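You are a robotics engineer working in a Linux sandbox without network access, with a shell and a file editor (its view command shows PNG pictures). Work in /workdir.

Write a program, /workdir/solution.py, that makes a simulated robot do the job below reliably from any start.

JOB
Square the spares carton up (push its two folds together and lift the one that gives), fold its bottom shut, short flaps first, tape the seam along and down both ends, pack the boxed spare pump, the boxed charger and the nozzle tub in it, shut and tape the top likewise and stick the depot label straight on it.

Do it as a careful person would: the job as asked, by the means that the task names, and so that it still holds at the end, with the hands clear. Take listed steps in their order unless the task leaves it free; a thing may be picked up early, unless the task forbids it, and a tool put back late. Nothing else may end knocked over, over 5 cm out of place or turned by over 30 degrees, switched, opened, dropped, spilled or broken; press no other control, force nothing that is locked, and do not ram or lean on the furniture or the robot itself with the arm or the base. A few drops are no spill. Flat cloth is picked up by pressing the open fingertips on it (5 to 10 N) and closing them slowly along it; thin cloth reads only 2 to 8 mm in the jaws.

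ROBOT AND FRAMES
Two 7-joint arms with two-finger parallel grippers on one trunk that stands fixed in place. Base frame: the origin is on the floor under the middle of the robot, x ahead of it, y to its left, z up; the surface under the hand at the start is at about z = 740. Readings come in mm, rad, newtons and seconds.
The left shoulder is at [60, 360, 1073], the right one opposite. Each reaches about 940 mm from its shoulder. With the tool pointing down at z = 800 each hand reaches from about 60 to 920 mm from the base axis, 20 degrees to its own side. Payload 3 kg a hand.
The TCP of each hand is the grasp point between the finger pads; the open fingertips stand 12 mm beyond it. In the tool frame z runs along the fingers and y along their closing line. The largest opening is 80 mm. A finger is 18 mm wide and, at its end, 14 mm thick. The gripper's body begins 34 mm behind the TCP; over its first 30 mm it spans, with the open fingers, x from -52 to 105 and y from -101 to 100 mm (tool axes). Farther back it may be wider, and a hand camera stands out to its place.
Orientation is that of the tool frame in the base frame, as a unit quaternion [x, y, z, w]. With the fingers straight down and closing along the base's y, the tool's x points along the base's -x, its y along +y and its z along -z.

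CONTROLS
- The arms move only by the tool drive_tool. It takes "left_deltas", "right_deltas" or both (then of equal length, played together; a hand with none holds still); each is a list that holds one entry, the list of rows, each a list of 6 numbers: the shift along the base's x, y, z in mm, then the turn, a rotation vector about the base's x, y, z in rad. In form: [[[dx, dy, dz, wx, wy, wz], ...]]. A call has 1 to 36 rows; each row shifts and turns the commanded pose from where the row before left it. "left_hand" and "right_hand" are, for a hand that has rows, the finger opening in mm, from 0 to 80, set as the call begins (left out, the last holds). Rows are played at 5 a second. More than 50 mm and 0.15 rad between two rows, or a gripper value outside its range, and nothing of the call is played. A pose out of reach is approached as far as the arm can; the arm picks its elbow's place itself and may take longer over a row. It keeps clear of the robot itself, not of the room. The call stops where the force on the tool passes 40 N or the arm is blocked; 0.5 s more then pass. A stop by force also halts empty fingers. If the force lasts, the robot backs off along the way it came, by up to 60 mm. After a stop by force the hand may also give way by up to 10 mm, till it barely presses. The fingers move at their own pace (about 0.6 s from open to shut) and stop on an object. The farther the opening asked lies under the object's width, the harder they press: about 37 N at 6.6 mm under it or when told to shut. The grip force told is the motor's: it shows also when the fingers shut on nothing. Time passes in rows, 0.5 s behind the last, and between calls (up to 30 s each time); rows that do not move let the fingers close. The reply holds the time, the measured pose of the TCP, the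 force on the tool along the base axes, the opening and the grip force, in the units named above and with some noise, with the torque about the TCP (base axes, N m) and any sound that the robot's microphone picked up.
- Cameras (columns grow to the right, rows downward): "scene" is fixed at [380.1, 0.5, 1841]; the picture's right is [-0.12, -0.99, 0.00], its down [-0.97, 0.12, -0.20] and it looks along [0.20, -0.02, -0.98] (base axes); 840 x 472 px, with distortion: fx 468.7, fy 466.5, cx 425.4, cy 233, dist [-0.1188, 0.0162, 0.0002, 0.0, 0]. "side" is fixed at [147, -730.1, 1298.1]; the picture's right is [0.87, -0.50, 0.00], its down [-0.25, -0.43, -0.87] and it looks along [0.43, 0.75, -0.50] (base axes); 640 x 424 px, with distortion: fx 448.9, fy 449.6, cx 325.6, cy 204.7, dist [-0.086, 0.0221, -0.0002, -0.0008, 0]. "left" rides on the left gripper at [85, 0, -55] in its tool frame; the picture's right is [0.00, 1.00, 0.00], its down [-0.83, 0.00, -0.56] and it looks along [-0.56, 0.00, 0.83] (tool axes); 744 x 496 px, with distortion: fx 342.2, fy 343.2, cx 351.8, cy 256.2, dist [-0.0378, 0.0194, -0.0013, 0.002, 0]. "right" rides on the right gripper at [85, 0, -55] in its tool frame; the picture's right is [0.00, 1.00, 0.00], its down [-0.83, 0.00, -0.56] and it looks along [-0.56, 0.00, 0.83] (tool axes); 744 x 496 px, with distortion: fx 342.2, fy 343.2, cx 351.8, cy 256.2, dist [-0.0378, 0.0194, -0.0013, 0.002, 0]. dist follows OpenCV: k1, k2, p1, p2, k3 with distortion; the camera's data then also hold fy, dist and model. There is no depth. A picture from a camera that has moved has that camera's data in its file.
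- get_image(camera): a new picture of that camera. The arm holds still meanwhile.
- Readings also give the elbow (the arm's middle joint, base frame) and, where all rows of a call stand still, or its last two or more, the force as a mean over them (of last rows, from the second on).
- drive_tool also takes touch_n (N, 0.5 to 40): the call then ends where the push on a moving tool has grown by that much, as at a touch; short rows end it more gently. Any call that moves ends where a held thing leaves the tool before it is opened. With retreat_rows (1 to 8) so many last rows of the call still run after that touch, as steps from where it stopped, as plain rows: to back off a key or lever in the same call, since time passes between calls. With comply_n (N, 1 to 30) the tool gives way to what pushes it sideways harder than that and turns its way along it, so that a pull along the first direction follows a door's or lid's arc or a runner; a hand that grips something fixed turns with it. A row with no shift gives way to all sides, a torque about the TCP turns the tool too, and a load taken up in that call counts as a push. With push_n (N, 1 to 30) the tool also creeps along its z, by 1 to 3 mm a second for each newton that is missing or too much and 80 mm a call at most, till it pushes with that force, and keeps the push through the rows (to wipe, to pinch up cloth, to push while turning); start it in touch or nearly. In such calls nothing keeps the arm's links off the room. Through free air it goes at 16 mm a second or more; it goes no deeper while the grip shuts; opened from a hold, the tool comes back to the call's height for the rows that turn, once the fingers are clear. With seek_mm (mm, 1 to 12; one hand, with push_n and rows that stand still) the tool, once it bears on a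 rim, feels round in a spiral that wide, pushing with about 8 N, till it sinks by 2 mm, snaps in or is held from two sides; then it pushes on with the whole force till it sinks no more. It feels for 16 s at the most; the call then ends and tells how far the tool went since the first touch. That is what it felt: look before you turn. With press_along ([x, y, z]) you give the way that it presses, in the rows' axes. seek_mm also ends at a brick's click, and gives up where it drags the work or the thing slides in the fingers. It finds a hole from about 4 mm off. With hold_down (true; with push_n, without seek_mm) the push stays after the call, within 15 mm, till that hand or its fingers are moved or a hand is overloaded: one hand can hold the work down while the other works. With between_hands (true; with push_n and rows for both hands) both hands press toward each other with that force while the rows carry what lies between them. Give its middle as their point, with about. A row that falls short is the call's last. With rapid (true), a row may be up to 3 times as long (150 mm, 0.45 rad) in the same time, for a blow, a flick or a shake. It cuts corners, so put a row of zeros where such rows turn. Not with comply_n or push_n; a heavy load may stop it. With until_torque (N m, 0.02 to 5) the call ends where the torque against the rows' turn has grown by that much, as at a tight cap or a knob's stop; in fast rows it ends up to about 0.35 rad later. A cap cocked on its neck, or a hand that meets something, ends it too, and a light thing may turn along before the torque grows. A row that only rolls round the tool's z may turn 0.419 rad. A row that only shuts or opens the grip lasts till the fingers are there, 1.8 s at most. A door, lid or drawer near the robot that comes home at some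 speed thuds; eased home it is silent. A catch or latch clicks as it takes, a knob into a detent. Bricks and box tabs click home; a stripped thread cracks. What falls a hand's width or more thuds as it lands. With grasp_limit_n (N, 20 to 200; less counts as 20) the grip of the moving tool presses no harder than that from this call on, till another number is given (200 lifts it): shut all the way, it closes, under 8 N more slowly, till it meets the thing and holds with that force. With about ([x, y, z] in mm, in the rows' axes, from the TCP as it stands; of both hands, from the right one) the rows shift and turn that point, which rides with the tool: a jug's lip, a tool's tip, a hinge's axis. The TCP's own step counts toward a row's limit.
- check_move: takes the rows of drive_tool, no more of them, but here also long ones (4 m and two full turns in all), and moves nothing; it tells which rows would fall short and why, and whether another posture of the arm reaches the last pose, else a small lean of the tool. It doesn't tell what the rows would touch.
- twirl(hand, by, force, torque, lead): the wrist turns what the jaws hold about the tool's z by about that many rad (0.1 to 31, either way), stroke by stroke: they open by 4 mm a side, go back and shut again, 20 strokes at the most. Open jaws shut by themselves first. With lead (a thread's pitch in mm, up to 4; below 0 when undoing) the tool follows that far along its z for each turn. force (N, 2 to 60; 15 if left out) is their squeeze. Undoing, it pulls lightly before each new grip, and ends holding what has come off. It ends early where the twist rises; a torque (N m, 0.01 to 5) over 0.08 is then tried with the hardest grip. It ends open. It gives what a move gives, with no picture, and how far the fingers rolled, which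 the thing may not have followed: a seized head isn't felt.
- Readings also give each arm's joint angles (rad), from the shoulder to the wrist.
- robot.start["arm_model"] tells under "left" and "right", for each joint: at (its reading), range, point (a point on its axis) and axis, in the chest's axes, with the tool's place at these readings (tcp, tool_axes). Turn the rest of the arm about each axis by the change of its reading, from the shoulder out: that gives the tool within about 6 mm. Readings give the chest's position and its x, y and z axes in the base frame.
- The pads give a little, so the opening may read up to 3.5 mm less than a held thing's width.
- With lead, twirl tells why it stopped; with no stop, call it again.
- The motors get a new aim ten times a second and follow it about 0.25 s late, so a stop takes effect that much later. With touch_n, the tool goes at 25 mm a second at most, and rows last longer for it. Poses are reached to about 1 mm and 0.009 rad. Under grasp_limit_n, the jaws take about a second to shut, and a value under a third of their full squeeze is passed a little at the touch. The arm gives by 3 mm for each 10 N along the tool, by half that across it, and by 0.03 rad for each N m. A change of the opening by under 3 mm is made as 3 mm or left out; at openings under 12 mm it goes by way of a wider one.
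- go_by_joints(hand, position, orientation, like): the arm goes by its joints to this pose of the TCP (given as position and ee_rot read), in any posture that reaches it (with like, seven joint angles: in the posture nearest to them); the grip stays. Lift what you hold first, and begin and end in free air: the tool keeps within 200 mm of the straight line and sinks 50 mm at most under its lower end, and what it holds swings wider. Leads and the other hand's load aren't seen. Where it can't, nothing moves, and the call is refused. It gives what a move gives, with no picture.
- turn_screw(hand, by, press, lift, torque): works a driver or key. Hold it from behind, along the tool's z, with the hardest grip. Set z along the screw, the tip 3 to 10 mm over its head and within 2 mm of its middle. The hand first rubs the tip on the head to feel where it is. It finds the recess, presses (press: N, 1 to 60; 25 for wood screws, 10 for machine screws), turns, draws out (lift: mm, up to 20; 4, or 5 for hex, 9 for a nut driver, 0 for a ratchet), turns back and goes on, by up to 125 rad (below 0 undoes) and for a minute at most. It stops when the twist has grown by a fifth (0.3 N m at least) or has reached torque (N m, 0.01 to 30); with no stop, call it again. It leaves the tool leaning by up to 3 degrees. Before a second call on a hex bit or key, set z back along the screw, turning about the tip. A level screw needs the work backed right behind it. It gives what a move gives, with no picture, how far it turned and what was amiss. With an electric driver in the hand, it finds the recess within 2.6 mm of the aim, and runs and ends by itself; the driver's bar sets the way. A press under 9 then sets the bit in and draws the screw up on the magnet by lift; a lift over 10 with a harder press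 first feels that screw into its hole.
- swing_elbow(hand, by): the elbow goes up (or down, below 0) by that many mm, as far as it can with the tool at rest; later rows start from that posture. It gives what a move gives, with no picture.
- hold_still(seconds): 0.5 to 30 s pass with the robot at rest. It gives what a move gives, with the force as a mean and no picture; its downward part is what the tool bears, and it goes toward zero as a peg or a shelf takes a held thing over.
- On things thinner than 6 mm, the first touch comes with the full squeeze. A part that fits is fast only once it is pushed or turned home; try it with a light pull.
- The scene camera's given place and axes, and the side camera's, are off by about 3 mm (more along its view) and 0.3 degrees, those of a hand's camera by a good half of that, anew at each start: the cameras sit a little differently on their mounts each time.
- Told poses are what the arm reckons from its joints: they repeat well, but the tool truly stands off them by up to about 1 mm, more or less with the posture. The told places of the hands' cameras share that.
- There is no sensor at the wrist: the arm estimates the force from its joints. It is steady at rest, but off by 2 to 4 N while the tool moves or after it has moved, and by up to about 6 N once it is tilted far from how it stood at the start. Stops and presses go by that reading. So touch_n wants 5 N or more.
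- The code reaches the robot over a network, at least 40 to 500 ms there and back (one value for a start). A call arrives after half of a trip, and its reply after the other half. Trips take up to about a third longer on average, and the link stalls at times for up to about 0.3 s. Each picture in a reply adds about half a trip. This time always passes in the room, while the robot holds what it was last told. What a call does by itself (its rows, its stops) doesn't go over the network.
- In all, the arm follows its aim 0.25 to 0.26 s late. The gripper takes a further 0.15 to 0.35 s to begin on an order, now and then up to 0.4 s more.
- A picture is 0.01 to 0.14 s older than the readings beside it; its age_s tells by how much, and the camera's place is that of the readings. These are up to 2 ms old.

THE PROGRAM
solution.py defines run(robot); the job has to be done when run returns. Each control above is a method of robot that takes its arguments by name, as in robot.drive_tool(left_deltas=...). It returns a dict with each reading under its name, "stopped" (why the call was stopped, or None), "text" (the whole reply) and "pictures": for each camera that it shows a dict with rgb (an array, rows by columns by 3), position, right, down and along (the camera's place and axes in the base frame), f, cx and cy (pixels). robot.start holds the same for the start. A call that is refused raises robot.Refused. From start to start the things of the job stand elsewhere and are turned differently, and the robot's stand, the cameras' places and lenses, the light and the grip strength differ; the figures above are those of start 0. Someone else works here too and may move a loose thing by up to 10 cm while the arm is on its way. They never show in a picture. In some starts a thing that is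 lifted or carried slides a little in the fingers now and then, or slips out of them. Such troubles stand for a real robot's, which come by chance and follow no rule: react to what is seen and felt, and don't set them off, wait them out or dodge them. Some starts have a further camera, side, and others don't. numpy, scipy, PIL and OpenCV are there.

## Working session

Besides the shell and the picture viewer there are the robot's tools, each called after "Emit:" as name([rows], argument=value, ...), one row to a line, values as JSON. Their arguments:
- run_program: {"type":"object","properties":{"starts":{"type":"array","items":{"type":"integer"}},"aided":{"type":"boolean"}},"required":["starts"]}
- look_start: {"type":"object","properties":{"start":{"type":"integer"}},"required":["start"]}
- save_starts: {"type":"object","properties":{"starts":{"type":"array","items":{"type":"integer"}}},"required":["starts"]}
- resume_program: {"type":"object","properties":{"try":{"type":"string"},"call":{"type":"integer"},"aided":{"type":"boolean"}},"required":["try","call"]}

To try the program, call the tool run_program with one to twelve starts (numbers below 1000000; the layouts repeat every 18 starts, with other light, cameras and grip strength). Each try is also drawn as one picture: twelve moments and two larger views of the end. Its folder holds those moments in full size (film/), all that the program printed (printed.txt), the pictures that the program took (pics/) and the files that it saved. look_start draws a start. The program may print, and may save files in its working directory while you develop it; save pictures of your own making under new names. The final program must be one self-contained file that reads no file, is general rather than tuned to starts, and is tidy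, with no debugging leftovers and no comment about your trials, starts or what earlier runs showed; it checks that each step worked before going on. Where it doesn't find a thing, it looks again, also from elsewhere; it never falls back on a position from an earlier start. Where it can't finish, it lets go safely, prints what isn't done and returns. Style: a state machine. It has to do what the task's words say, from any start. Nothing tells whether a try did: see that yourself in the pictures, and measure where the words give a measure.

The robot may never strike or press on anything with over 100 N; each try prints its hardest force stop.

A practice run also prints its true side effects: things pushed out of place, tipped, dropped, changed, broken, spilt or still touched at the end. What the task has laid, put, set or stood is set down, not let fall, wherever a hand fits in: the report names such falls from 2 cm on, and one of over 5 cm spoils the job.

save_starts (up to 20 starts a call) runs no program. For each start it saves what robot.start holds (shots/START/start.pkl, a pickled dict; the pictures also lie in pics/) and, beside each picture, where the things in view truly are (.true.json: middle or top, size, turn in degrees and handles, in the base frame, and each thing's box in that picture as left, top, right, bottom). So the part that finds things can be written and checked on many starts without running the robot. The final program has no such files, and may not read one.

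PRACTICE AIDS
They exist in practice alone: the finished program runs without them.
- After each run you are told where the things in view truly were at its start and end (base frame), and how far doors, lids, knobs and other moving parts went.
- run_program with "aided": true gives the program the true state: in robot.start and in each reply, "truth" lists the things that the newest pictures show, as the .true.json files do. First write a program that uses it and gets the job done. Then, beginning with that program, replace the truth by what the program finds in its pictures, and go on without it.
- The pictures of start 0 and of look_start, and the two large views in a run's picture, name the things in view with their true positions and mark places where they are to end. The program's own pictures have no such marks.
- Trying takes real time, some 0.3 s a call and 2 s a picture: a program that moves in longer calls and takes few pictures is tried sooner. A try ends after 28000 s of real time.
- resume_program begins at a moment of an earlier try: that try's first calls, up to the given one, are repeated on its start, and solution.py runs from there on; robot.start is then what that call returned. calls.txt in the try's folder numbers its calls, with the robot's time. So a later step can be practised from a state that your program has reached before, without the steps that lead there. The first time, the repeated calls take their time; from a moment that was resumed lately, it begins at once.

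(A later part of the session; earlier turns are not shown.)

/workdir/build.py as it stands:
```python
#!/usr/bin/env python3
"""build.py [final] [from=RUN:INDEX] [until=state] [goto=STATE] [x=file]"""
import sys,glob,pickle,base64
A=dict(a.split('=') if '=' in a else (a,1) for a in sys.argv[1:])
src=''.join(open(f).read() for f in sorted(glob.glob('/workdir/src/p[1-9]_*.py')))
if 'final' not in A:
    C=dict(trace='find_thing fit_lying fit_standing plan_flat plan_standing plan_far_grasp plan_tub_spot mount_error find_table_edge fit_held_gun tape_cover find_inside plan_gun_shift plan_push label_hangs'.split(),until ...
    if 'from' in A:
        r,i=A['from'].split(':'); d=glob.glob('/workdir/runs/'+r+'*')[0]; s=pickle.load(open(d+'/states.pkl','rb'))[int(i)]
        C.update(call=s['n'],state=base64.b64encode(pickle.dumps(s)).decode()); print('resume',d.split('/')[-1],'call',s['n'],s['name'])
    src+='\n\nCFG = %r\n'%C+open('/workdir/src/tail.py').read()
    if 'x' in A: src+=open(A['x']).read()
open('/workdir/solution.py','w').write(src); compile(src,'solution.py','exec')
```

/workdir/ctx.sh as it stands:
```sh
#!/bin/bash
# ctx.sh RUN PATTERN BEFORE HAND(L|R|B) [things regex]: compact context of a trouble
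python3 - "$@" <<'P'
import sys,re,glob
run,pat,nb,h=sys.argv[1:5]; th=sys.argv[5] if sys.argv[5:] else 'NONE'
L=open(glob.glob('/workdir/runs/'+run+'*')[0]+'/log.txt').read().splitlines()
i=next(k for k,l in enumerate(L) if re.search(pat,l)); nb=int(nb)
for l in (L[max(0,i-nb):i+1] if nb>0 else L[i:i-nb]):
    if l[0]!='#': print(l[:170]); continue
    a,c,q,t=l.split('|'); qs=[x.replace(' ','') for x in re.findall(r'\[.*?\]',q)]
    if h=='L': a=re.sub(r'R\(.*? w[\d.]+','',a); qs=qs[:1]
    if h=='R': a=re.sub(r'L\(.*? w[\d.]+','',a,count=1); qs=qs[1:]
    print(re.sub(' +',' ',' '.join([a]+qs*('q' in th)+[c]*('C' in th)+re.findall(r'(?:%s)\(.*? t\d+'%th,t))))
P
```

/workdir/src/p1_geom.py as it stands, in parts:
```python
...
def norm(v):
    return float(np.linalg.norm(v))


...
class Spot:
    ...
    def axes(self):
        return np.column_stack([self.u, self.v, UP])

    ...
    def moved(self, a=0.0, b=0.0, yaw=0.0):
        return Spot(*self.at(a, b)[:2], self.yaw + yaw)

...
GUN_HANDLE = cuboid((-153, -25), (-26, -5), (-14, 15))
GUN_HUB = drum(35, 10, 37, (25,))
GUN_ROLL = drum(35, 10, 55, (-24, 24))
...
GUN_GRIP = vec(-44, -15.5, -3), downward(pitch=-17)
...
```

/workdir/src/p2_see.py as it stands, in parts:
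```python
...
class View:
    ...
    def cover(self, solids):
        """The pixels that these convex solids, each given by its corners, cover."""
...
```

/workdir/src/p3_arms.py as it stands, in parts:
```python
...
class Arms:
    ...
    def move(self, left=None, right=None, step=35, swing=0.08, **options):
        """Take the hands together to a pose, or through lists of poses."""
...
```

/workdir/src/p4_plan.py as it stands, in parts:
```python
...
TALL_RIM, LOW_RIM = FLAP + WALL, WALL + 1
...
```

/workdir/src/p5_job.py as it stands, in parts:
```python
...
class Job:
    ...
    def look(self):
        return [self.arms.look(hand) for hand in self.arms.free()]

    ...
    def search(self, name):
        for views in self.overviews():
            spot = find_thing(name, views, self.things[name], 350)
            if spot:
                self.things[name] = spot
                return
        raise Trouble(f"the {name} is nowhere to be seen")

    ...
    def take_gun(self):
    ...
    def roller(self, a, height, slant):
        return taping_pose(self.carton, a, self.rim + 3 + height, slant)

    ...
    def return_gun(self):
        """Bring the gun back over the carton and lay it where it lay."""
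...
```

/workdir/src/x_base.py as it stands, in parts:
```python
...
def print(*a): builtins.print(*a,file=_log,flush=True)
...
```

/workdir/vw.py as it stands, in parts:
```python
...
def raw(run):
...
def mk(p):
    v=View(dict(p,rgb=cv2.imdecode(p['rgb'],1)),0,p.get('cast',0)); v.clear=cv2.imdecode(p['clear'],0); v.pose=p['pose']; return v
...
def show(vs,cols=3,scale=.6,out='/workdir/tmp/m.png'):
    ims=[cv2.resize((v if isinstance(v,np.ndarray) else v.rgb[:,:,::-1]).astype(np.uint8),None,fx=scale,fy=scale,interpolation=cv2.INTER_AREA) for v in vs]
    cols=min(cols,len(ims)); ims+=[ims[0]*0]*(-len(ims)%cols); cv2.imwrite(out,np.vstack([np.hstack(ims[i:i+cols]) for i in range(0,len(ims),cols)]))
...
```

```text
truly, at the end (base frame, mm): spares carton middle [638.0, -155.0, 792.0], turned -68.0 degrees; boxed spare pump middle [611.0, -263.0, 770.0], turned -162.0 degrees; spares carton inside top [557.0, -187.0, 748.0], turned -68.0 degrees; boxed charger middle [542.0, -94.0, 766.0], turned -155.0 degrees; nozzle tub middle [574.0, -181.0, 762.0], turned -145.0 degrees; depot label middle [594.0, -173.0, 845.0], turned -159.0 degrees; spares carton left top flap middle [528.0, -114.0, 839.0], turned to 89.9 degrees (shut 90.0, open 0.0); spares carton right top flap middle [587.0, -260.0, 839.0], turned to 89.9 degrees (shut 90.0, open 0.0); spares carton left wall middle [512.0, -74.0, 792.0], turned to 89.8 degrees (shut 90.0, open 0.0); spares carton right wall middle [602.0, -300.0, 792.0], turned to 89.8 degrees (shut 90.0, open 0.0); red tape gun middle [673.0, -557.0, 769.0], turned 6.0 degrees; spares carton front top flap middle [598.0, -171.0, 843.0], turned to 90.2 degrees (shut 90.0, open 0.0); spares carton back top flap middle [517.0, -203.0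, 843.0], turned to 90.2 degrees (shut 90.0, open 0.0); spares carton left bottom flap middle [528.0, -114.0, 745.0], turned to 89.7 degrees (shut 90.0, open 0.0); spares carton right bottom flap middle [587.0, -260.0, 745.0], turned to 89.7 degrees (shut 90.0, open 0.0); spares carton back wall middle [477.0, -219.0, 792.0], turned to 90.2 degrees (shut 90.0, open 0.0)
truly, parts that move: spares carton front bottom flap turns from 90 (shut) to 0 (open) degrees: 0 at the start, 0 to 90.3 on the way, 90 at the end; spares carton left bottom flap turns from 90 (shut) to 0 (open) degrees: 0 at the start, 0 to 99.6 on the way, 89.7 at the end; spares carton back bottom flap turns from 90 (shut) to 0 (open) degrees: 0 at the start, -2 to 90.3 on the way, 90 at the end; spares carton left wall turns from 90 (shut) to 0 (open) degrees: 2 at the start, 2 to 128.4 on the way, 89.8 at the end; spares carton back wall turns from 90 (shut) to 0 (open) degrees: 178 at the start, 51.6 to 178 on the way, 90.2 at the end; spares carton right bottom flap turns from 90 (shut) to 0 (open) degrees: -0 at the start, -0 to 101.2 on the way, 89.7 at the end; spares carton right wall turns from 90 (shut) to 0 (open) degrees: 2 at the start, 2 to 128.4 on the way, 89.8 at the end; spares carton left top flap turns from 90 (shut) to 0 (open) degrees: 0 at the start, 0 to 99.3 on the way, 89.9 at the end
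Trouble in PACK: stopped in row 7 (left hand): the force on the tool changed by as much as was asked; the commanded pose now lies on the row's line, as far along as the tool got

start 64: the program ran to its end; ended at 1007 s after 457 calls; force stops 0; side effects: none; picture: runs/071_start64/film.png
truly, at the start (base frame, mm): spares carton middle [673.0, -68.0, 742.0], turned -89.0 degrees; boxed spare pump middle [656.0, 327.0, 763.0], turned -80.0 degrees; spares carton inside top [629.0, -69.0, 828.0], turned -89.0 degrees; boxed charger middle [547.0, 339.0, 759.0], turned 9.0 degrees; nozzle tub middle [837.0, -241.0, 759.0], turned -174.0 degrees; depot label middle [659.0, 138.0, 815.0], turned -85.0 degrees; label feeder middle [685.0, 140.0, 777.0], turned -85.0 degrees; spares carton back bottom flap middle [583.0, -240.0, 752.0], turned to 0.0 degrees (shut 90.0, open 0.0); spares carton front bottom flap middle [579.0, -70.0, 742.0], turned to 0.0 degrees (shut 90.0, open 0.0); spares carton left bottom flap middle [582.0, -35.0, 749.0], turned to 0.0 degrees (shut 90.0, open 0.0); spares carton right bottom flap middle [588.0, -275.0, 745.0], turned to -0.0 degrees (shut 90.0, open 0.0); spares carton back wall middle [677.0, -238.0, 752.0], turned to 178.0 degrees (shut 90.0, open 0.0); spares carton left wall middle [672.0, -33.0, 749.0], turned to 2.0 degrees (shut 90.0, open 0.0); spares carton right wall middle [678.0, -273.0, 745.0], turned to 2.0 degrees (shut 90.0, open 0.0); spares carton back top flap middle [771.0, -236.0, 752.0], turned to 0.0 degrees (shut 90.0, open 0.0); spares carton front top flap middle [767.0, -66.0, 742.0], turned to 0.0 degrees (shut 90.0, open 0.0)
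truly, at the end (base frame, mm): spares carton middle [639.0, -139.0, 792.0], turned -68.0 degrees; boxed spare pump middle [588.0, -246.0, 770.0], turned 7.0 degrees; spares carton inside top [559.0, -171.0, 748.0], turned -68.0 degrees; boxed charger middle [538.0, -80.0, 766.0], turned 26.0 degrees; nozzle tub middle [574.0, -164.0, 762.0], turned 88.0 degrees; depot label middle [599.0, -155.0, 845.0], turned -158.0 degrees; spares carton left top flap middle [530.0, -98.0, 839.0], turned to 89.9 degrees (shut 90.0, open 0.0); spares carton right top flap middle [588.0, -244.0, 839.0], turned to 89.9 degrees (shut 90.0, open 0.0); spares carton left wall middle [513.0, -58.0, 792.0], turned to 89.8 degrees (shut 90.0, open 0.0); spares carton right wall middle [604.0, -284.0, 792.0], turned to 89.8 degrees (shut 90.0, open 0.0); red tape gun middle [645.0, -536.0, 769.0], turned 29.0 degrees; spares carton front top flap middle [599.0, -155.0, 843.0], turned to 90.2 degrees (shut 90.0, open 0.0); spares carton back top flap middle [518.0, -187.0, 843.0], turned to 90.2 degrees (shut 90.0, open 0.0); spares carton left bottom flap middle [530.0, -98.0, 745.0], turned to 89.7 degrees (shut 90.0, open 0.0); spares carton right bottom flap middle [588.0, -244.0, 745.0], turned to 89.7 degrees (shut 90.0, open 0.0); label feeder middle [685.0, 140.0, 777.0], turned -85.0 degrees
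truly, parts that move: spares carton back bottom flap turns from 90 (shut) to 0 (open) degrees: 0 at the start, -2.3 to 90.3 on the way, 90 at the end; spares carton front bottom flap turns from 90 (shut) to 0 (open) degrees: 0 at the start, 0 to 90.3 on the way, 90 at the end; spares carton left bottom flap turns from 90 (shut) to 0 (open) degrees: 0 at the start, 0 to 100.9 on the way, 89.7 at the end; spares carton right bottom flap turns from 90 (shut) to 0 (open) degrees: -0 at the start, -0 to 100.6 on the way, 89.7 at the end; spares carton back wall turns from 90 (shut) to 0 (open) degrees: 178 at the start, 50.7 to 178 on the way, 90.2 at the end; spares carton left wall turns from 90 (shut) to 0 (open) degrees: 2 at the start, 2 to 129.3 on the way, 89.8 at the end; spares carton right wall turns from 90 (shut) to 0 (open) degrees: 2 at the start, 2 to 129.3 on the way, 89.8 at the end; spares carton back top flap turns from 90 (shut) to 0 (open) degrees: 0 at the start, 0 to 90.3 on the way, 90.2 at the end
Trouble in TAKE_GUN: the gun slipped out of the right hand
Trouble in CHECK_TAPE: no strip runs along the seam and down both ends yet
Trouble in PACK: stopped in row 6 (left hand): the force on the tool changed by as much as was asked; the commanded pose now lies on the row's line, as far along as the tool got

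start 67: the program ran to its end; ended at 1156 s after 527 calls; force stops 0; side effects: none; picture: runs/071_start67/film.png
truly, at the start (base frame, mm): spares carton middle [603.0, -125.0, 742.0], turned -55.0 degrees; boxed spare pump middle [465.0, 84.0, 763.0], turned -88.0 degrees; spares carton inside top [566.0, -151.0, 828.0], turned -55.0 degrees; boxed charger middle [709.0, 176.0, 759.0], turned 41.0 degrees; nozzle tub middle [808.0, -62.0, 759.0], turned 94.0 degrees; depot label middle [818.0, 116.0, 815.0], turned -80.0 degrees; spares carton front bottom flap middle [526.0, -179.0, 742.0], turned to 0.0 degrees (shut 90.0, open 0.0); spares carton back bottom flap middle [623.0, -318.0, 752.0], turned to 0.0 degrees (shut 90.0, open 0.0); spares carton left bottom flap middle [509.0, -148.0, 749.0], turned to 0.0 degrees (shut 90.0, open 0.0); spares carton right bottom flap middle [646.0, -345.0, 745.0], turned to -0.0 degrees (shut 90.0, open 0.0); spares carton left wall middle [583.0, -97.0, 749.0], turned to 2.0 degrees (shut 90.0, open 0.0); spares carton back wall middle [700.0, -265.0, 752.0], turned to 178.0 degrees (shut 90.0, open 0.0); label feeder middle [843.0, 121.0, 777.0], turned -80.0 degrees; spares carton left top flap middle [657.0, -45.0, 749.0], turned to 0.0 degrees (shut 90.0, open 0.0); spares carton front top flap middle [680.0, -72.0, 742.0], turned to 0.0 degrees (shut 90.0, open 0.0); spares carton back top flap middle [777.0, -211.0, 752.0], turned to 0.0 degrees (shut 90.0, open 0.0)
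truly, at the end (base frame, mm): spares carton middle [637.0, -138.0, 792.0], turned -68.0 degrees; boxed spare pump middle [607.0, -247.0, 770.0], turned 18.0 degrees; spares carton inside top [556.0, -170.0, 748.0], turned -68.0 degrees; boxed charger middle [519.0, -100.0, 766.0], turned -133.0 degrees; nozzle tub middle [572.0, -164.0, 762.0], turned -23.0 degrees; depot label middle [595.0, -151.0, 845.0], turned -158.0 degrees; spares carton right top flap middle [585.0, -243.0, 839.0], turned to 89.9 degrees (shut 90.0, open 0.0); spares carton left top flap middle [527.0, -97.0, 839.0], turned to 89.9 degrees (shut 90.0, open 0.0); spares carton right wall middle [601.0, -283.0, 792.0], turned to 89.8 degrees (shut 90.0, open 0.0); spares carton left wall middle [511.0, -57.0, 792.0], turned to 89.8 degrees (shut 90.0, open 0.0); red tape gun middle [733.0, -496.0, 769.0], turned 14.0 degrees; spares carton back top flap middle [516.0, -186.0, 843.0], turned to 90.1 degrees (shut 90.0, open 0.0); spares carton front top flap middle [597.0, -154.0, 843.0], turned to 90.2 degrees (shut 90.0, open 0.0); spares carton right bottom flap middle [585.0, -243.0, 745.0], turned to 89.7 degrees (shut 90.0, open 0.0); spares carton left bottom flap middle [527.0, -97.0, 745.0], turned to 89.7 degrees (shut 90.0, open 0.0); spares carton back wall middle [475.0, -202.0, 792.0], turned to 90.2 degrees (shut 90.0, open 0.0)
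truly, parts that move: spares carton front bottom flap turns from 90 (shut) to 0 (open) degrees: 0 at the start, 0 to 90.3 on the way, 90 at the end; spares carton back bottom flap turns from 90 (shut) to 0 (open) degrees: 0 at the start, -2.4 to 90.3 on the way, 90 at the end; spares carton left bottom flap turns from 90 (shut) to 0 (open) degrees: 0 at the start, 0 to 100.1 on the way, 89.7 at the end; spares carton right bottom flap turns from 90 (shut) to 0 (open) degrees: -0 at the start, -0 to 98.7 on the way, 89.7 at the end; spares carton left wall turns from 90 (shut) to 0 (open) degrees: 2 at the start, 2 to 131.6 on the way, 89.8 at the end; spares carton back wall turns from 90 (shut) to 0 (open) degrees: 178 at the start, 48.4 to 178 on the way, 90.2 at the end; spares carton left top flap turns from 90 (shut) to 0 (open) degrees: 0 at the start, 0 to 100.1 on the way, 89.9 at the end; spares carton front top flap turns from 90 (shut) to 0 (open) degrees: 0 at the start, -4.5 to 90.3 on the way, 90.2 at the end
Trouble in TAKE_GUN: the gun slipped out of the right hand
Trouble in CHECK_TAPE: no strip runs along the seam and down both ends yet
Trouble in PACK: the fingers missed the pump
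Trouble in TAPE: the roller does not meet the carton
Trouble in CHECK_TAPE: no strip runs along the seam and down both ends yet

start 68: the program ran to its end; ended at 970 s after 380 calls; force stops 0; side effects: none; picture: runs/071_start68/film.png
truly, at the start (base frame, mm): spares carton middle [560.0, -165.0, 742.0], turned -90.0 degrees; boxed spare pump middle [515.0, 214.0, 763.0], turned 6.0 degrees; spares carton inside top [515.0, -165.0, 828.0], turned -90.0 degrees; boxed charger middle [455.0, 34.0, 759.0], turned 98.0 degrees; nozzle tub middle [796.0, -187.0, 759.0], turned -113.0 degrees; depot label middle [690.0, 85.0, 815.0], turned -90.0 degrees; spares carton back wall middle [560.0, -335.0, 752.0], turned to 178.0 degrees (shut 90.0, open 0.0); spares carton right wall middle [560.0, -370.0, 745.0], turned to 2.0 degrees (shut 90.0, open 0.0); spares carton back top flap middle [654.0, -335.0, 752.0], turned to 0.0 degrees (shut 90.0, open 0.0); spares carton back bottom flap middle [466.0, -335.0, 752.0], turned to 0.0 degrees (shut 90.0, open 0.0); spares carton right top flap middle [650.0, -370.0, 745.0], turned to -0.0 degrees (shut 90.0, open 0.0); spares carton right bottom flap middle [470.0, -370.0, 745.0], turned to -0.0 degrees (shut 90.0, open 0.0); label feeder middle [716.0, 85.0, 777.0], turned -90.0 degrees; spares carton left wall middle [560.0, -130.0, 749.0], turned to 2.0 degrees (shut 90.0, open 0.0); spares carton front top flap middle [654.0, -165.0, 742.0], turned to 0.0 degrees (shut 90.0, open 0.0); spares carton front bottom flap middle [466.0, -165.0, 742.0], turned to 0.0 degrees (shut 90.0, open 0.0)
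truly, at the end (base frame, mm): spares carton middle [618.0, -154.0, 792.0], turned -68.0 degrees; boxed spare pump middle [589.0, -267.0, 770.0], turned 22.0 degrees; spares carton inside top [537.0, -186.0, 748.0], turned -68.0 degrees; boxed charger middle [516.0, -98.0, 766.0], turned -154.0 degrees; nozzle tub middle [555.0, -183.0, 762.0], turned -91.0 degrees; depot label middle [577.0, -169.0, 845.0], turned -158.0 degrees; spares carton left top flap middle [508.0, -113.0, 839.0], turned to 89.9 degrees (shut 90.0, open 0.0); spares carton right top flap middle [566.0, -260.0, 839.0], turned to 89.9 degrees (shut 90.0, open 0.0); spares carton left wall middle [492.0, -73.0, 792.0], turned to 89.8 degrees (shut 90.0, open 0.0); spares carton right wall middle [582.0, -300.0, 792.0], turned to 89.8 degrees (shut 90.0, open 0.0); red tape gun middle [588.0, -606.0, 769.0], turned 11.0 degrees; spares carton front top flap middle [578.0, -170.0, 843.0], turned to 90.2 degrees (shut 90.0, open 0.0); spares carton back top flap middle [497.0, -203.0, 843.0], turned to 90.2 degrees (shut 90.0, open 0.0); spares carton left bottom flap middle [508.0, -113.0, 745.0], turned to 89.7 degrees (shut 90.0, open 0.0); spares carton right bottom flap middle [566.0, -260.0, 745.0], turned to 89.7 degrees (shut 90.0, open 0.0); spares carton back wall middle [456.0, -219.0, 792.0], turned to 90.2 degrees (shut 90.0, open 0.0)
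truly, parts that move: spares carton back wall turns from 90 (shut) to 0 (open) degrees: 178 at the start, 50.7 to 178 on the way, 90.2 at the end; spares carton right wall turns from 90 (shut) to 0 (open) degrees: 2 at the start, 2 to 129.3 on the way, 89.8 at the end; spares carton back top flap turns from 90 (shut) to 0 (open) degrees: 0 at the start, 0 to 90.3 on the way, 90.2 at the end; spares carton back bottom flap turns from 90 (shut) to 0 (open) degrees: 0 at the start, -2.4 to 90.3 on the way, 90 at the end; spares carton right top flap turns from 90 (shut) to 0 (open) degrees: -0 at the start, -0 to 100.7 on the way, 89.9 at the end; spares carton right bottom flap turns from 90 (shut) to 0 (open) degrees: -0 at the start, -0 to 100.7 on the way, 89.7 at the end; spares carton left wall turns from 90 (shut) to 0 (open) degrees: 2 at the start, 2 to 129.3 on the way, 89.8 at the end; spares carton front top flap turns from 90 (shut) to 0 (open) degrees: 0 at the start, -4 to 90.3 on the way, 90.2 at the end

start 69: the program ran to its end; ended at 1073 s after 425 calls; force stops 0; side effects: none; picture: runs/071_start69/film.png
truly, at the start (base frame, mm): spares carton middle [617.0, -126.0, 742.0], turned -68.0 degrees; boxed spare pump middle [564.0, 96.0, 763.0], turned 160.0 degrees; spares carton inside top [575.0, -143.0, 828.0], turned -68.0 degrees; boxed charger middle [722.0, 159.0, 759.0], turned 67.0 degrees; nozzle tub middle [864.0, 17.0, 759.0], turned -11.0 degrees; depot label middle [823.0, 128.0, 815.0], turned -81.0 degrees; spares carton front bottom flap middle [530.0, -162.0, 742.0], turned to 0.0 degrees (shut 90.0, open 0.0); spares carton left bottom flap middle [520.0, -128.0, 749.0], turned to 0.0 degrees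 (shut 90.0, open 0.0); spares carton back bottom flap middle [595.0, -319.0, 752.0], turned to 0.0 degrees (shut 90.0, open 0.0); spares carton left wall middle [603.0, -93.0, 749.0], turned to 2.0 degrees (shut 90.0, open 0.0); spares carton right bottom flap middle [612.0, -350.0, 745.0], turned to -0.0 degrees (shut 90.0, open 0.0); spares carton back wall middle [681.0, -283.0, 752.0], turned to 178.0 degrees (shut 90.0, open 0.0); spares carton right wall middle [695.0, -315.0, 745.0], turned to 2.0 degrees (shut 90.0, open 0.0); spares carton left top flap middle [686.0, -59.0, 749.0], turned to 0.0 degrees (shut 90.0, open 0.0); spares carton front top flap middle [703.0, -90.0, 742.0], turned to 0.0 degrees (shut 90.0, open 0.0); spares carton back top flap middle [768.0, -247.0, 752.0], turned to 0.0 degrees (shut 90.0, open 0.0)
truly, at the end (base frame, mm): spares carton middle [686.0, -118.0, 792.0], turned -68.0 degrees; boxed spare pump middle [656.0, -229.0, 770.0], turned -160.0 degrees; spares carton inside top [606.0, -151.0, 748.0], turned -68.0 degrees; boxed charger middle [578.0, -66.0, 766.0], turned 29.0 degrees; nozzle tub middle [623.0, -144.0, 762.0], turned 52.0 degrees; depot label middle [648.0, -137.0, 845.0], turned -157.0 degrees; spares carton left top flap middle [576.0, -78.0, 839.0], turned to 90.0 degrees (shut 90.0, open 0.0); spares carton right top flap middle [635.0, -224.0, 839.0], turned to 90.0 degrees (shut 90.0, open 0.0); spares carton left wall middle [560.0, -38.0, 792.0], turned to 89.8 degrees (shut 90.0, open 0.0); spares carton right wall middle [652.0, -264.0, 792.0], turned to 89.8 degrees (shut 90.0, open 0.0); red tape gun middle [701.0, -518.0, 769.0], turned 34.0 degrees; spares carton front top flap middle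 [646.0, -134.0, 843.0], turned to 90.2 degrees (shut 90.0, open 0.0); spares carton back top flap middle [565.0, -167.0, 843.0], turned to 90.2 degrees (shut 90.0, open 0.0); spares carton left bottom flap middle [576.0, -78.0, 745.0], turned to 89.7 degrees (shut 90.0, open 0.0); spares carton right bottom flap middle [635.0, -224.0, 745.0], turned to 89.7 degrees (shut 90.0, open 0.0); spares carton back wall middle [525.0, -184.0, 792.0], turned to 90.2 degrees (shut 90.0, open 0.0)
truly, parts that move: spares carton front bottom flap turns from 90 (shut) to 0 (open) degrees: 0 at the start, 0 to 90.3 on the way, 90 at the end; spares carton left bottom flap turns from 90 (shut) to 0 (open) degrees: 0 at the start, 0 to 100.2 on the way, 89.7 at the end; spares carton back bottom flap turns from 90 (shut) to 0 (open) degrees: 0 at the start, -2.1 to 90.3 on the way, 90 at the end; spares carton left wall turns from 90 (shut) to 0 (open) degrees: 2 at the start, 2 to 129.4 on the way, 89.8 at the end; spares carton right bottom flap turns from 90 (shut) to 0 (open) degrees: -0 at the start, -0 to 100.2 on the way, 89.7 at the end; spares carton back wall turns from 90 (shut) to 0 (open) degrees: 178 at the start, 50.6 to 178 on the way, 90.2 at the end; spares carton right wall turns from 90 (shut) to 0 (open) degrees: 2 at the start, 2 to 129.4 on the way, 89.8 at the end; spares carton left top flap turns from 90 (shut) to 0 (open) degrees: 0 at the start, 0 to 100.3 on the way, 90 at the end
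Trouble in ARRANGE: the flat carton did not follow the fingers
Trouble in STAND_UP: the right hand fell short by 23 mm
```

```bash
cd /workdir; ./ctx.sh 071_start60 'TROUBLE tape' 34 R 'C|gun' | cut -c1-150 | awk 'NR<16 || NR%3==0'; grep -E '^  >' runs/071_start60/log.txt | tail -22 | cut -c1-140; echo; ./ctx.sh 071_start67 'TROUBLE tape' 32 R 'C|gun' | cut -c1-150 | awk 'NR<14 || NR%3==0'
```

```text
#94 231s press_roller:7 R(626,-459,1019) f(2,-8,-5) w24.3 g(35,12,-28) C(447,-259,876) y-68 t90 bbf=90 fbf=90 lbf=89 lw=89 rbf=89 gun(644,-435,937) y8
#95 232s press_roller:7 R(626,-456,1022) f(3,-8,-4) w24.7 g(35,13,-28) C(447,-259,876) y-68 t90 bbf=90 fbf=90 lbf=89 lw=89 rbf=89 gun(644,-434,939) y8
#96 233s press_roller:7 R(624,-454,1024) f(3,-8,-4) w24.8 g(35,14,-28) C(447,-259,876) y-68 t90 bbf=90 fbf=90 lbf=89 lw=89 rbf=89 gun(643,-432,941) y8
#97 235s begin_strip:6 R(624,-453,1044) f(1,-6,-5) w25.2 g(35,15,-28) C(447,-259,876) y-68 t90 bbf=90 fbf=90 lbf=89 lw=89 rbf=89 gun(642,-432,960) y90
#98 239s begin_strip:7 R(607,-408,1092) f(1,-4,-3) w24.3 g(37,11,-27) C(447,-259,876) y-68 t90 bbf=90 fbf=90 lbf=89 lw=89 rbf=89 gun(631,-405,1007) y6
#99 246s begin_strip:8 R(578,-338,1123) f(2,-3,-2) w23.6 g(38,10,-26) C(447,-259,876) y-68 t90 bbf=90 fbf=90 lbf=89 lw=89 rbf=89 gun(612,-362,1045) y-
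#100 248s begin_strip:10 R(556,-282,1124) f(6,-10,-3) w26.1 g(37,18,-24) C(447,-259,877) y-68 t90 bbf=90 fbf=90 lbf=89 lw=89 rbf=89 gun(595,-325,1056)
#101 254s tape:13 R(554,-280,1123) f(1,-2,-3) w22.0 g(43,2,-22) C(421,-189,876) y-62 t90 bbf=51 fbf=51 lbf=87 lw=89 rbf=87 gun(585,-306,1042) y-46 t95
#102 261s tape:14 R(432,18,1046) f(2,-5,3) w22.0 g(44,2,-22) C(357,-47,876) y-73 t90 bbf=63 fbf=58 lbf=88 ltf=3 lw=90 rbf=88 gun(484,-56,1026) y-62 t9
#103 262s tape:16 R(432,18,1046) f(2,-5,3) w22.0 g(44,2,-22) C(357,-47,876) y-73 t90 bbf=63 fbf=58 lbf=88 ltf=3 lw=90 rbf=88 gun(484,-56,1026) y-62 t9
#104 270s tape:18 R(432,17,1046) f(2,-4,3) w22.0 g(44,2,-22) C(357,-48,876) y-73 t90 bbf=63 fbf=58 lbf=88 lw=90 rbf=88 gun(483,-56,1026) y-62 t93
#105 272s tape:20 R(432,17,1046) f(2,-4,3) w22.0 g(44,2,-22) C(357,-48,876) y-73 t90 bbf=63 fbf=58 lbf=88 lw=90 rbf=88 gun(483,-56,1026) y-62 t93
#106 274s roll:2 R(422,43,1034) f(2,-2,13) w23.6 g(43,10,-21) C(346,-33,876) y-76 t90 bbf=63 fbf=71 lbf=88 ltf=3 lw=90 rbf=88 gun(473,-33,1019) y-63 t
#107 276s press_roller:3 R(422,43,1034) f(2,-2,13) w23.8 g(43,10,-21) C(346,-33,876) y-76 t90 bbf=63 fbf=71 lbf=88 ltf=3 lw=90 rbf=88 gun(473,-33,1019
#108 277s press_roller:7 R(422,41,1033) f(0,0,13) w23.8 g(42,11,-21) C(346,-33,876) y-76 t90 bbf=64 fbf=71 lbf=88 ltf=3 lw=90 rbf=88 gun(473,-34,1019)
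#111 281s press_roller:7 R(425,34,1033) f(-1,-1,9) w23.8 g(43,10,-22) C(346,-33,876) y-76 t90 bbf=65 fbf=71 lbf=88 ltf=3 lw=90 rbf=88 gun(477,-41,1017
#114 284s press_roller:7 R(428,27,1032) f(-1,1,8) w23.6 g(42,10,-22) C(346,-33,876) y-76 t90 bbf=66 fbf=72 lbf=88 lw=90 rbf=88 gun(479,-47,1015) y-62 
#117 288s press_roller:7 R(430,21,1032) f(-2,1,7) w23.6 g(43,9,-22) C(346,-33,876) y-76 t90 bbf=67 fbf=71 lbf=88 lw=90 rbf=88 gun(482,-53,1013) y-62 t
#120 292s press_roller:7 R(433,13,1032) f(-2,2,8) w23.0 g(43,8,-23) C(346,-33,876) y-76 t90 bbf=69 fbf=72 lbf=88 lw=90 rbf=88 gun(486,-60,1012) y-61 t
#123 296s press_roller:7 R(436,6,1032) f(-2,2,6) w22.7 g(44,6,-24) C(347,-33,876) y-76 t90 bbf=70 fbf=72 lbf=88 lw=90 rbf=88 gun(489,-66,1010) y-61 t9
#126 301s tape:24 R(410,72,1010) f(2,-10,14) w25.7 g(43,18,-16) C(314,10,867) y-85 t86 bbf=84 fbf=84 lbf=89 ltf=17 lw=89 rbf=89 rtf=-3 gun(457,-7,991)
  >69 fit_standing carton S(527.9,-227.9,-67.6) [83.5 52.3 45.2] ('(447,-259,876)', -68.0, 90) 0.3s
  >69 plan_standing  S(527.9,-227.9,-67.6) 3.0s
  >72 find_thing gun S(617.6,-609.4,-12.3) ('(616,-608,769)', -13.0, 0) 0.3s
  >80 fit_standing carton S(530.3,-230.4,-68.2) [77.8 55.1 53.5] ('(447,-259,876)', -68.0, 90) 0.2s
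  >146 fit_standing carton S(378.1,31.9,-95.5) [90.  90.  56.7] ('(294,31,868)', -95.0, 87) 0.3s
  >151 fit_standing carton S(377.9,28.0,-95.6) [89.9 77.7 56.7] ('(294,31,868)', -95.0, 87) 0.3s
  >168 fit_standing carton S(378.1,27.1,-96.3) [85.5 57.  57.5] ('(294,31,868)', -95.0, 87) 0.3s
  >168 plan_standing  S(525.0,-230.0,-68.0) 3.0s
  >179 fit_standing carton S(526.7,-232.2,-67.9) [86.4 53.6 52. ] ('(447,-264,876)', -68.0, 90) 0.3s
  >182 find_thing gun S(670.1,-621.7,-12.1) ('(668,-620,769)', -12.0, 0) 0.3s
  >186 find_thing gun S(669.5,-620.8,-11.8) ('(668,-620,769)', -12.0, 0) 0.3s
  >194 fit_standing carton S(535.4,-249.4,-67.0) [77.5 63.8 61.2] ('(447,-264,876)', -68.0, 90) 0.2s
  >209 fit_standing carton S(526.5,-231.2,-67.8) [86.5 53.6 52. ] ('(447,-264,876)', -68.0, 90) 0.3s
  >226 fit_standing carton S(526.8,-231.4,-67.5) [86.1 53.5 52. ] ('(447,-264,876)', -68.0, 90) 0.3s
  >226 plan_standing  S(526.8,-231.4,-67.5) 2.6s
  >229 find_thing gun S(670.6,-620.8,-11.4) ('(669,-619,769)', -12.0, 0) 0.3s
  >237 fit_standing carton S(536.0,-247.6,-67.8) [75.4 64.2 65. ] ('(447,-264,876)', -68.0, 90) 0.2s
  >252 fit_standing carton S(526.5,-231.6,-67.5) [85.4 53.5 52. ] ('(447,-264,876)', -68.0, 90) 0.3s
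  >269 fit_standing carton S(526.8,-231.1,-67.5) [84.4 53.4 52.1] ('(447,-264,876)', -68.0, 90) 0.3s
  >269 plan_standing  S(526.8,-231.1,-67.5) 2.9s
  >272 find_thing gun S(670.9,-619.6,-11.0) ('(669,-618,769)', -11.0, 0) 0.4s
  >280 fit_standing carton S(536.0,-247.6,-66.8) [77.7 63.9 62.9] ('(447,-264,876)', -68.0, 90) 0.2s

#370 809s take_gun:11 R(642,-535,766) f(2,0,0) w50.0 C(637,-139,792) y-68 t90 btf=48 ftf=45 lbf=89 ltf=87 lw=89 rbf=89 rtf=87 gun(680,-510,769) y13 t0
#371 810s take_gun:12 R(642,-536,766) f(0,-4,6) w21.8 g(-1,1,0) C(637,-139,792) y-68 t90 btf=48 ftf=45 lbf=89 ltf=87 lw=89 rbf=89 rtf=87 gun(679,-510,
#372 812s take_gun:12 R(642,-535,766) f(4,-1,2) w21.8 g(-2,1,1) C(637,-139,792) y-68 t90 btf=48 ftf=45 lbf=89 ltf=87 lw=89 rbf=89 rtf=87 gun(679,-509,
#373 813s take_gun:14 R(642,-535,786) f(2,0,-6) w21.8 g(-2,1,1) C(637,-139,792) y-68 t90 btf=48 ftf=45 lbf=89 ltf=87 lw=89 rbf=89 rtf=87 gun(679,-509,
#374 821s take_gun:15 R(684,-455,982) f(3,0,-5) w21.8 g(-1,2,0) C(637,-139,792) y-68 t90 btf=48 ftf=45 lbf=89 ltf=87 lw=89 rbf=89 rtf=87 gun(670,-452,
#375 825s take_gun:15 R(658,-415,1003) f(3,-2,-2) w21.8 g(-2,2,0) C(637,-139,792) y-68 t90 btf=48 ftf=45 lbf=89 ltf=87 lw=89 rbf=89 rtf=87 gun(660,-42
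== 34 tape call 375 grip 23.0
  >376 fit_standing carton S(560.4,-175.9,-67.6) [74.1 50.9 48.5] ('(637,-139,792)', -68.0, 90) 0.2s
#377 829s tape:7 R(658,-415,1003) f(3,0,-4) w21.8 g(-1,2,1) C(637,-139,792) y-68 t90 btf=48 ftf=45 lbf=89 ltf=87 lw=89 rbf=89 rtf=87 gun(660,-429,959)
#378 831s tape:9 R(659,-415,1003) f(5,-2,-3) w21.8 g(-1,2,1) C(637,-139,792) y-68 t90 bbf=90 btf=48 fbf=90 ftf=45 lbf=89 ltf=87 lw=89 rtf=87 gun(660,-
#379 833s tape:10 R(658,-415,1003) f(5,-2,-2) w21.8 g(-1,2,1) C(637,-139,792) y-68 t90 bbf=90 btf=90 fbf=90 ftf=90 lbf=89 ltf=89 lw=89 rtf=89 gun(660,
#380 836s begin_strip:3 R(664,-432,945) f(15,-19,21) w22.6 g(54,5,5) heard: rip C(637,-139,792) y-68 t90 bbf=90 btf=90 fbf=90 ftf=90 lbf=89 ltf=89 lw=
#381 837s press_roller:3 R(664,-432,945) f(16,-20,21) w22.2 g(54,5,5) C(637,-139,792) y-68 t90 bbf=90 btf=90 fbf=90 ftf=90 lbf=89 ltf=89 lw=89 rtf=89 
#383 840s press_roller:7 R(662,-427,945) f(16,-19,23) w22.6 g(51,7,5) C(637,-139,792) y-68 t90 bbf=90 btf=90 fbf=90 ftf=90 lbf=89 ltf=89 lw=89 rtf=89 
#386 843s press_roller:7 R(660,-420,945) f(16,-18,24) w23.3 g(45,9,5) C(637,-138,792) y-68 t90 bbf=90 btf=90 fbf=90 ftf=90 lbf=89 ltf=89 lw=89 rtf=89 
#389 847s press_roller:7 R(656,-412,950) f(15,-16,18) w24.1 g(44,12,4) C(637,-138,792) y-68 t90 bbf=90 btf=90 fbf=90 ftf=90 lbf=89 ltf=89 lw=89 rtf=89
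#392 851s press_roller:7 R(653,-403,955) f(10,-12,10) w24.8 g(42,15,5) C(637,-138,792) y-68 t90 bbf=90 btf=90 fbf=90 ftf=90 lbf=89 ltf=89 lw=89 rtf=89
#395 854s press_roller:7 R(650,-395,959) f(7,-8,2) w25.5 g(40,18,4) C(637,-138,792) y-68 t90 bbf=90 btf=90 fbf=90 ftf=90 lbf=89 ltf=89 lw=89 rtf=89 gu
#398 858s press_roller:7 R(647,-386,964) f(6,-7,-4) w26.6 g(39,23,6) C(637,-138,792) y-68 t90 bbf=90 btf=90 fbf=90 ftf=90 lbf=89 ltf=89 lw=89 rtf=89 g
!TROUBLE tape the roller does not meet the carton
```

```bash
cd /workdir; ./ctx.sh 071_start60 '^#73 ' -14 R 'gun' | cut -c1-150; ./ctx.sh 071_start60 'TROUBLE tape' -16 R 'gun' | cut -c1-150; ./ctx.sh 071_start67 'TROUBLE tape' -16 R 'gun' | cut -c1-150; python3 - <<'E'
import glob,re,numpy as np
for f in sorted(glob.glob('/workdir/runs/0[5-7]*/log.txt')):
    last=None
    for l in open(f):
        m=re.search(r' g\((.*?)\)',l)
        if l.startswith('==') and 'take_gun' in l: last=None
        if m and ('gun:' in l or 'strip' in l or 'roll' in l or 'tape' in l) and 'shift_gun' not in l:
            g=np.array(eval(m[1]))
            if last is not None and np.linalg.norm(g-last)>9 and np.linalg.norm(last)<9: print(f[14:26],l.split()[0],l.split()[2],last,g)
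            last=g
E
```

```text
#73 187s take_gun:10 R(571,-615,816) f(0,0,2) w50.0 gun(616,-608,769) y-13 t0
#74 189s take_gun:11 R(571,-615,767) f(0,0,4) w50.0 gun(616,-608,769) y-13 t0
#75 191s take_gun:12 R(571,-615,767) f(-2,1,7) w22.0 g(-2,2,0) gun(616,-607,769) y-12 t0
#76 192s take_gun:12 R(571,-615,766) f(0,1,4) w22.0 g(-1,2,0) gun(616,-607,769) y-12 t0
#77 193s take_gun:14 R(571,-615,786) f(0,0,-5) w22.0 g(-1,2,0) gun(617,-607,789) y-12 t0
#78 201s take_gun:15 R(642,-546,959) f(0,0,-3) w22.0 g(37,2,-30) gun(644,-525,874) y74 t72
#79 207s take_gun:15 R(632,-466,1003) f(1,-1,-2) w22.0 g(36,1,-30) gun(660,-465,921) y47 t100
== 9 tape call 79 grip 37.9
  >80 fit_standing carton S(530.3,-230.4,-68.2) [77.8 55.1 53.5] ('(447,-259,876)', -68.0, 90) 0.2s
#81 210s tape:7 R(631,-467,1002) f(0,-1,-2) w22.0 g(37,2,-30) gun(660,-466,920) y47 t100
#82 212s tape:9 R(631,-467,1002) f(0,0,-2) w22.0 g(36,2,-30) gun(660,-466,921) y47 t100
#83 215s tape:10 R(631,-467,1002) f(0,0,-3) w22.0 g(36,2,-30) gun(660,-466,921) y47 t100
#84 218s begin_strip:3 R(635,-479,1011) f(4,-6,-2) w22.1 g(37,3,-30) gun(651,-446,932) y91 t99
#85 219s press_roller:3 R(635,-478,1010) f(3,-6,-2) w22.1 g(37,3,-30) gun(651,-446,931) y91 t99
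!TROUBLE tape the roller does not meet the carton
== 10 recover call 127 grip 38.0
#128 308s clear_hands:6 R(410,73,1009) f(1,-8,15) w25.7 g(43,18,-16) gun(457,-6,991) y-67 t88
#129 310s clear_hands:6 R(410,73,1009) f(1,-8,15) w25.7 g(43,18,-16) gun(457,-6,991) y-67 t88
#130 311s clear_hands:8 R(401,100,1009) f(0,-6,5) w25.9 g(44,18,-11) gun(444,18,991) y-71 t85
#131 312s raise_hand:3 R(401,100,1009) f(0,-5,5) w25.9 g(44,19,-11) gun(444,18,991) y-71 t85
#132 314s clear_hands:15 R(401,100,1009) f(0,-5,5) w25.9 g(44,19,-11) gun(444,18,991) y-71 t85
== 11 return_gun call 132 grip 37.8
#133 321s return_gun:9 R(632,-468,1046) f(0,0,-2) w22.0 g(49,2,-15) gun(647,-472,952) y115 t90
#134 329s return_gun:9 R(618,-631,898) f(0,1,-2) w22.0 g(44,2,-39) gun(637,-553,844) y66 t28
#135 334s return_gun:9 R(572,-617,796) f(-2,2,2) w22.0 g(48,2,-23) gun(666,-619,777) y-12 t3
#136 336s return_gun:11 R(570,-616,777) f(-14,4,26) w22.0 g(49,2,-8) gun(665,-619,773) y-12 t6
#137 339s return_gun:12 R(570,-616,778) f(0,1,0) w49.9 gun(668,-619,769) y-12 t0
#138 340s return_gun:12 R(573,-616,756) f(-2,1,7) w49.9 gun(667,-619,770) y-12 t1
#139 342s return_gun:12 R(574,-616,756) f(-1,1,5) w49.9 gun(667,-619,770) y-12 t1
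#140 344s return_gun:14 R(574,-615,1054) f(0,2,0) w49.9 gun(668,-620,769) y-12 t0
!TROUBLE tape the roller does not meet the carton
== 35 recover call 400 grip 23.2
#401 865s clear_hands:6 R(646,-384,967) f(5,-5,-2) w27.0 g(38,24,6) gun(635,-380,876) y117 t90
#402 866s clear_hands:6 R(646,-384,967) f(5,-5,-3) w27.0 g(38,24,6) gun(635,-380,876) y117 t90
#403 868s clear_hands:8 R(659,-414,966) f(4,-2,-4) w23.7 g(46,10,4) gun(644,-395,875) y112 t91
#404 869s raise_hand:3 R(658,-414,966) f(3,-2,-4) w23.7 g(46,10,4) gun(644,-395,875) y111 t91
== 36 return_gun call 404 grip 22.7
#405 876s return_gun:9 R(678,-520,918) f(3,0,-5) w21.8 g(49,2,-14) heard: snap gun(684,-440,866) y72 t39
#406 881s return_gun:9 R(643,-535,797) f(4,0,-1) w21.8 g(50,1,-13) gun(730,-496,790) y14 t8
#407 883s return_gun:11 R(643,-536,766) f(2,0,-1) w21.8 g(50,1,0) gun(730,-497,771) y14 t1
#408 884s return_gun:12 R(643,-536,766) f(3,-1,1) w50.0 gun(730,-496,769) y14 t0
#409 886s return_gun:12 R(643,-536,766) f(4,-1,1) w50.0 gun(730,-496,769) y14 t0
#410 888s return_gun:14 R(643,-535,1066) f(4,1,1) w50.0 gun(730,-496,769) y14 t0
== 37 check_tape call 410 grip 0.0
#411 891s sight_standing:4 R(643,-535,1065) f(5,1,0) w50.0 gun(730,-496,769) y14 t0
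#412 894s sight_standing:4 R(654,-412,1037) f(5,-1,2) w50.0 gun(730,-496,769) y14 t0
061_start38/ #95 tape:25 [-1  5  0] [-6 16  0]
068_start46/ #145 return_gun:2 [ 4 -3  1] [ 12 -19   3]
069_start48/ #392 handling_gun:3 [-1  2  0] [ 9  2 16]
069_start50/ #117 handling_gun:3 [0 2 0] [ 9  2 16]
069_start51/ #254 handling_gun:3 [-1  1  0] [ 8  1 16]
069_start53/ #330 return_gun:9 [-2  1  1] [ 98   2 -58]
071_start58/ #121 return_gun:9 [1 1 1] [ 53   1 -50]
071_start59/ #103 handling_gun:3 [-1  2  1] [ 9  2 16]
071_start60/ #78 take_gun:15 [-1  2  0] [ 37   2 -30]
071_start64/ #123 handling_gun:3 [-2  2  1] [ 7  1 16]
071_start67/ #119 handling_gun:3 [-2  1  0] [ 8  1 15]
071_start67/ #380 begin_strip:3 [-1  2  1] [54  5  5]
```

```bash
cd /workdir && cat > tmp/xg.py <<'E'

def experiment(job):
    a = job.arms; a.held["right"] = "gun"; tail = 56 if job.rim == TALL_RIM else 46
    a.look("right")
    a.move(right=[job.roller(210, 60 - tail, 185), job.roller(200, 40 - tail, 212)], step=20, swing=0.06)
    a.look("right")
    job.return_gun(); a.look("right")
    job.things["gun"] = job.gun_home.moved(45)
    job.take_gun(); a.look("right")
    a.move(right=[job.roller(190, 20 - tail, 185), job.roller(160, - tail, 212)], step=20, swing=0.06)
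    a.look("right")
E
./build.py from=071_start60:9 x=tmp/xg.py
```

```text
resume 071_start60 call 79 tape
```

Emit:
resume_program(try="071_start60", call=79, aided=true)

```text
start 60: the program ran to its end; ended at 265 s after 25 calls; force stops 0; side effects: sc gun is still touched; picture: runs/072_start60/film.png
truly, at the start (base frame, mm): spares carton middle [682.0, -116.0, 742.0], turned -116.0 degrees; boxed spare pump middle [475.0, 37.0, 763.0], turned -11.0 degrees; spares carton inside top [641.0, -97.0, 828.0], turned -116.0 degrees; boxed charger middle [476.0, 232.0, 759.0], turned 160.0 degrees; nozzle tub middle [774.0, -387.0, 759.0], turned -60.0 degrees; depot label middle [626.0, 118.0, 815.0], turned -77.0 degrees; spares carton back bottom flap middle [523.0, -229.0, 752.0], turned to 0.0 degrees (shut 90.0, open 0.0); spares carton right bottom flap middle [512.0, -262.0, 745.0], turned to -0.0 degrees (shut 90.0, open 0.0); spares carton back wall middle [608.0, -269.0, 752.0], turned to 178.0 degrees (shut 90.0, open 0.0); label feeder middle [651.0, 124.0, 777.0], turned -77.0 degrees; spares carton front bottom flap middle [597.0, -75.0, 742.0], turned to 0.0 degrees (shut 90.0, open 0.0); spares carton back top flap middle [693.0, -310.0, 752.0], turned to 0.0 degrees (shut 90.0, open 0.0); spares carton left bottom flap middle [616.0, -45.0, 749.0], turned to 0.0 degrees (shut 90.0, open 0.0); spares carton left wall middle [697.0, -84.0, 749.0], turned to 2.0 degrees (shut 90.0, open 0.0); spares carton front top flap middle [766.0, -157.0, 742.0], turned to 0.0 degrees (shut 90.0, open 0.0); spares carton left top flap middle [778.0, -123.0, 749.0], turned to 0.0 degrees (shut 90.0, open 0.0)
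truly, at the end (base frame, mm): spares carton middle [447.0, -259.0, 876.0], turned -68.0 degrees; boxed spare pump middle [475.0, 37.0, 763.0], turned -11.0 degrees; spares carton inside top [527.0, -226.0, 921.0], turned -68.0 degrees; boxed charger middle [476.0, 232.0, 759.0], turned 160.0 degrees; nozzle tub middle [774.0, -387.0, 759.0], turned -60.0 degrees; depot label middle [626.0, 118.0, 815.0], turned -77.0 degrees; red tape gun middle [634.0, -489.0, 966.0], turned 113.0 degrees; spares carton right wall middle [574.0, -340.0, 876.0], turned to 89.1 degrees (shut 90.0, open 0.0); spares carton right bottom flap middle [558.0, -300.0, 925.0], turned to 87.7 degrees (shut 90.0, open 0.0); spares carton left bottom flap middle [498.0, -155.0, 925.0], turned to 88.0 degrees (shut 90.0, open 0.0); spares carton left wall middle [482.0, -115.0, 876.0], turned to 89.1 degrees (shut 90.0, open 0.0); spares carton back bottom flap middle [581.0, -207.0, 958.0], turned to 44.1 degrees (shut 90.0, open 0.0); spares carton front bottom flap middle [478.0, -247.0, 954.0], turned to 51.1 degrees (shut 90.0, open 0.0); spares carton back wall middle [609.0, -196.0, 876.0], turned to 90.9 degrees (shut 90.0, open 0.0); spares carton left top flap middle [482.0, -115.0, 787.0], turned to 0.0 degrees (shut 90.0, open 0.0); spares carton back top flap middle [608.0, -196.0, 783.0], turned to 1.6 degrees (shut 90.0, open 0.0)
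truly, parts that move: spares carton back bottom flap turns from 90 (shut) to 0 (open) degrees: 0 at the start, -2.5 to 90.3 on the way, 44.1 at the end; spares carton right bottom flap turns from 90 (shut) to 0 (open) degrees: -0 at the start, -0 to 100.6 on the way, 87.7 at the end; spares carton back wall turns from 90 (shut) to 0 (open) degrees: 178 at the start, 49.6 to 178 on the way, 90.9 at the end; spares carton front bottom flap turns from 90 (shut) to 0 (open) degrees: 0 at the start, 0 to 90.3 on the way, 51.1 at the end; spares carton back top flap turns from 90 (shut) to 0 (open) degrees: 0 at the start, -0.1 to 4.5 on the way, 1.6 at the end; spares carton left bottom flap turns from 90 (shut) to 0 (open) degrees: 0 at the start, 0 to 99.3 on the way, 88 at the end; spares carton left wall turns from 90 (shut) to 0 (open) degrees: 2 at the start, 2 to 130.4 on the way, 89.1 at the end; spares carton front top flap turns from 90 (shut) to 0 (open) degrees: 0 at the start, -3.3 to 2 on the way, 1.4 at the end
```

```bash
cd /workdir && cat > tmp/g1.py <<'E'
from vw import *
R=raw('072_start60'); ims=[]
for n,p in R.items():
    if 'experiment' not in p['where']: continue
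    v=mk(p); im=v.rgb[:,:,::-1].copy(); place,axes=p['pose']; print(n,p['width'])
    for part in (GUN_HANDLE,GUN_HUB,GUN_ROLL):
        pts=place+(part-GUN_GRIP[0])@GUN_GRIP[1]@axes.T
        c=v.cover([pts]); im[cv2.morphologyEx(c,cv2.MORPH_GRADIENT,np.ones((2,2),np.uint8))>0]=(255,255,0)
    ims.append(im)
show(ims,3,.55)
E
python3 tmp/g1.py
```

```text
80 22.0
82 22.0
91 50.0
102 22.0
104 22.0
```

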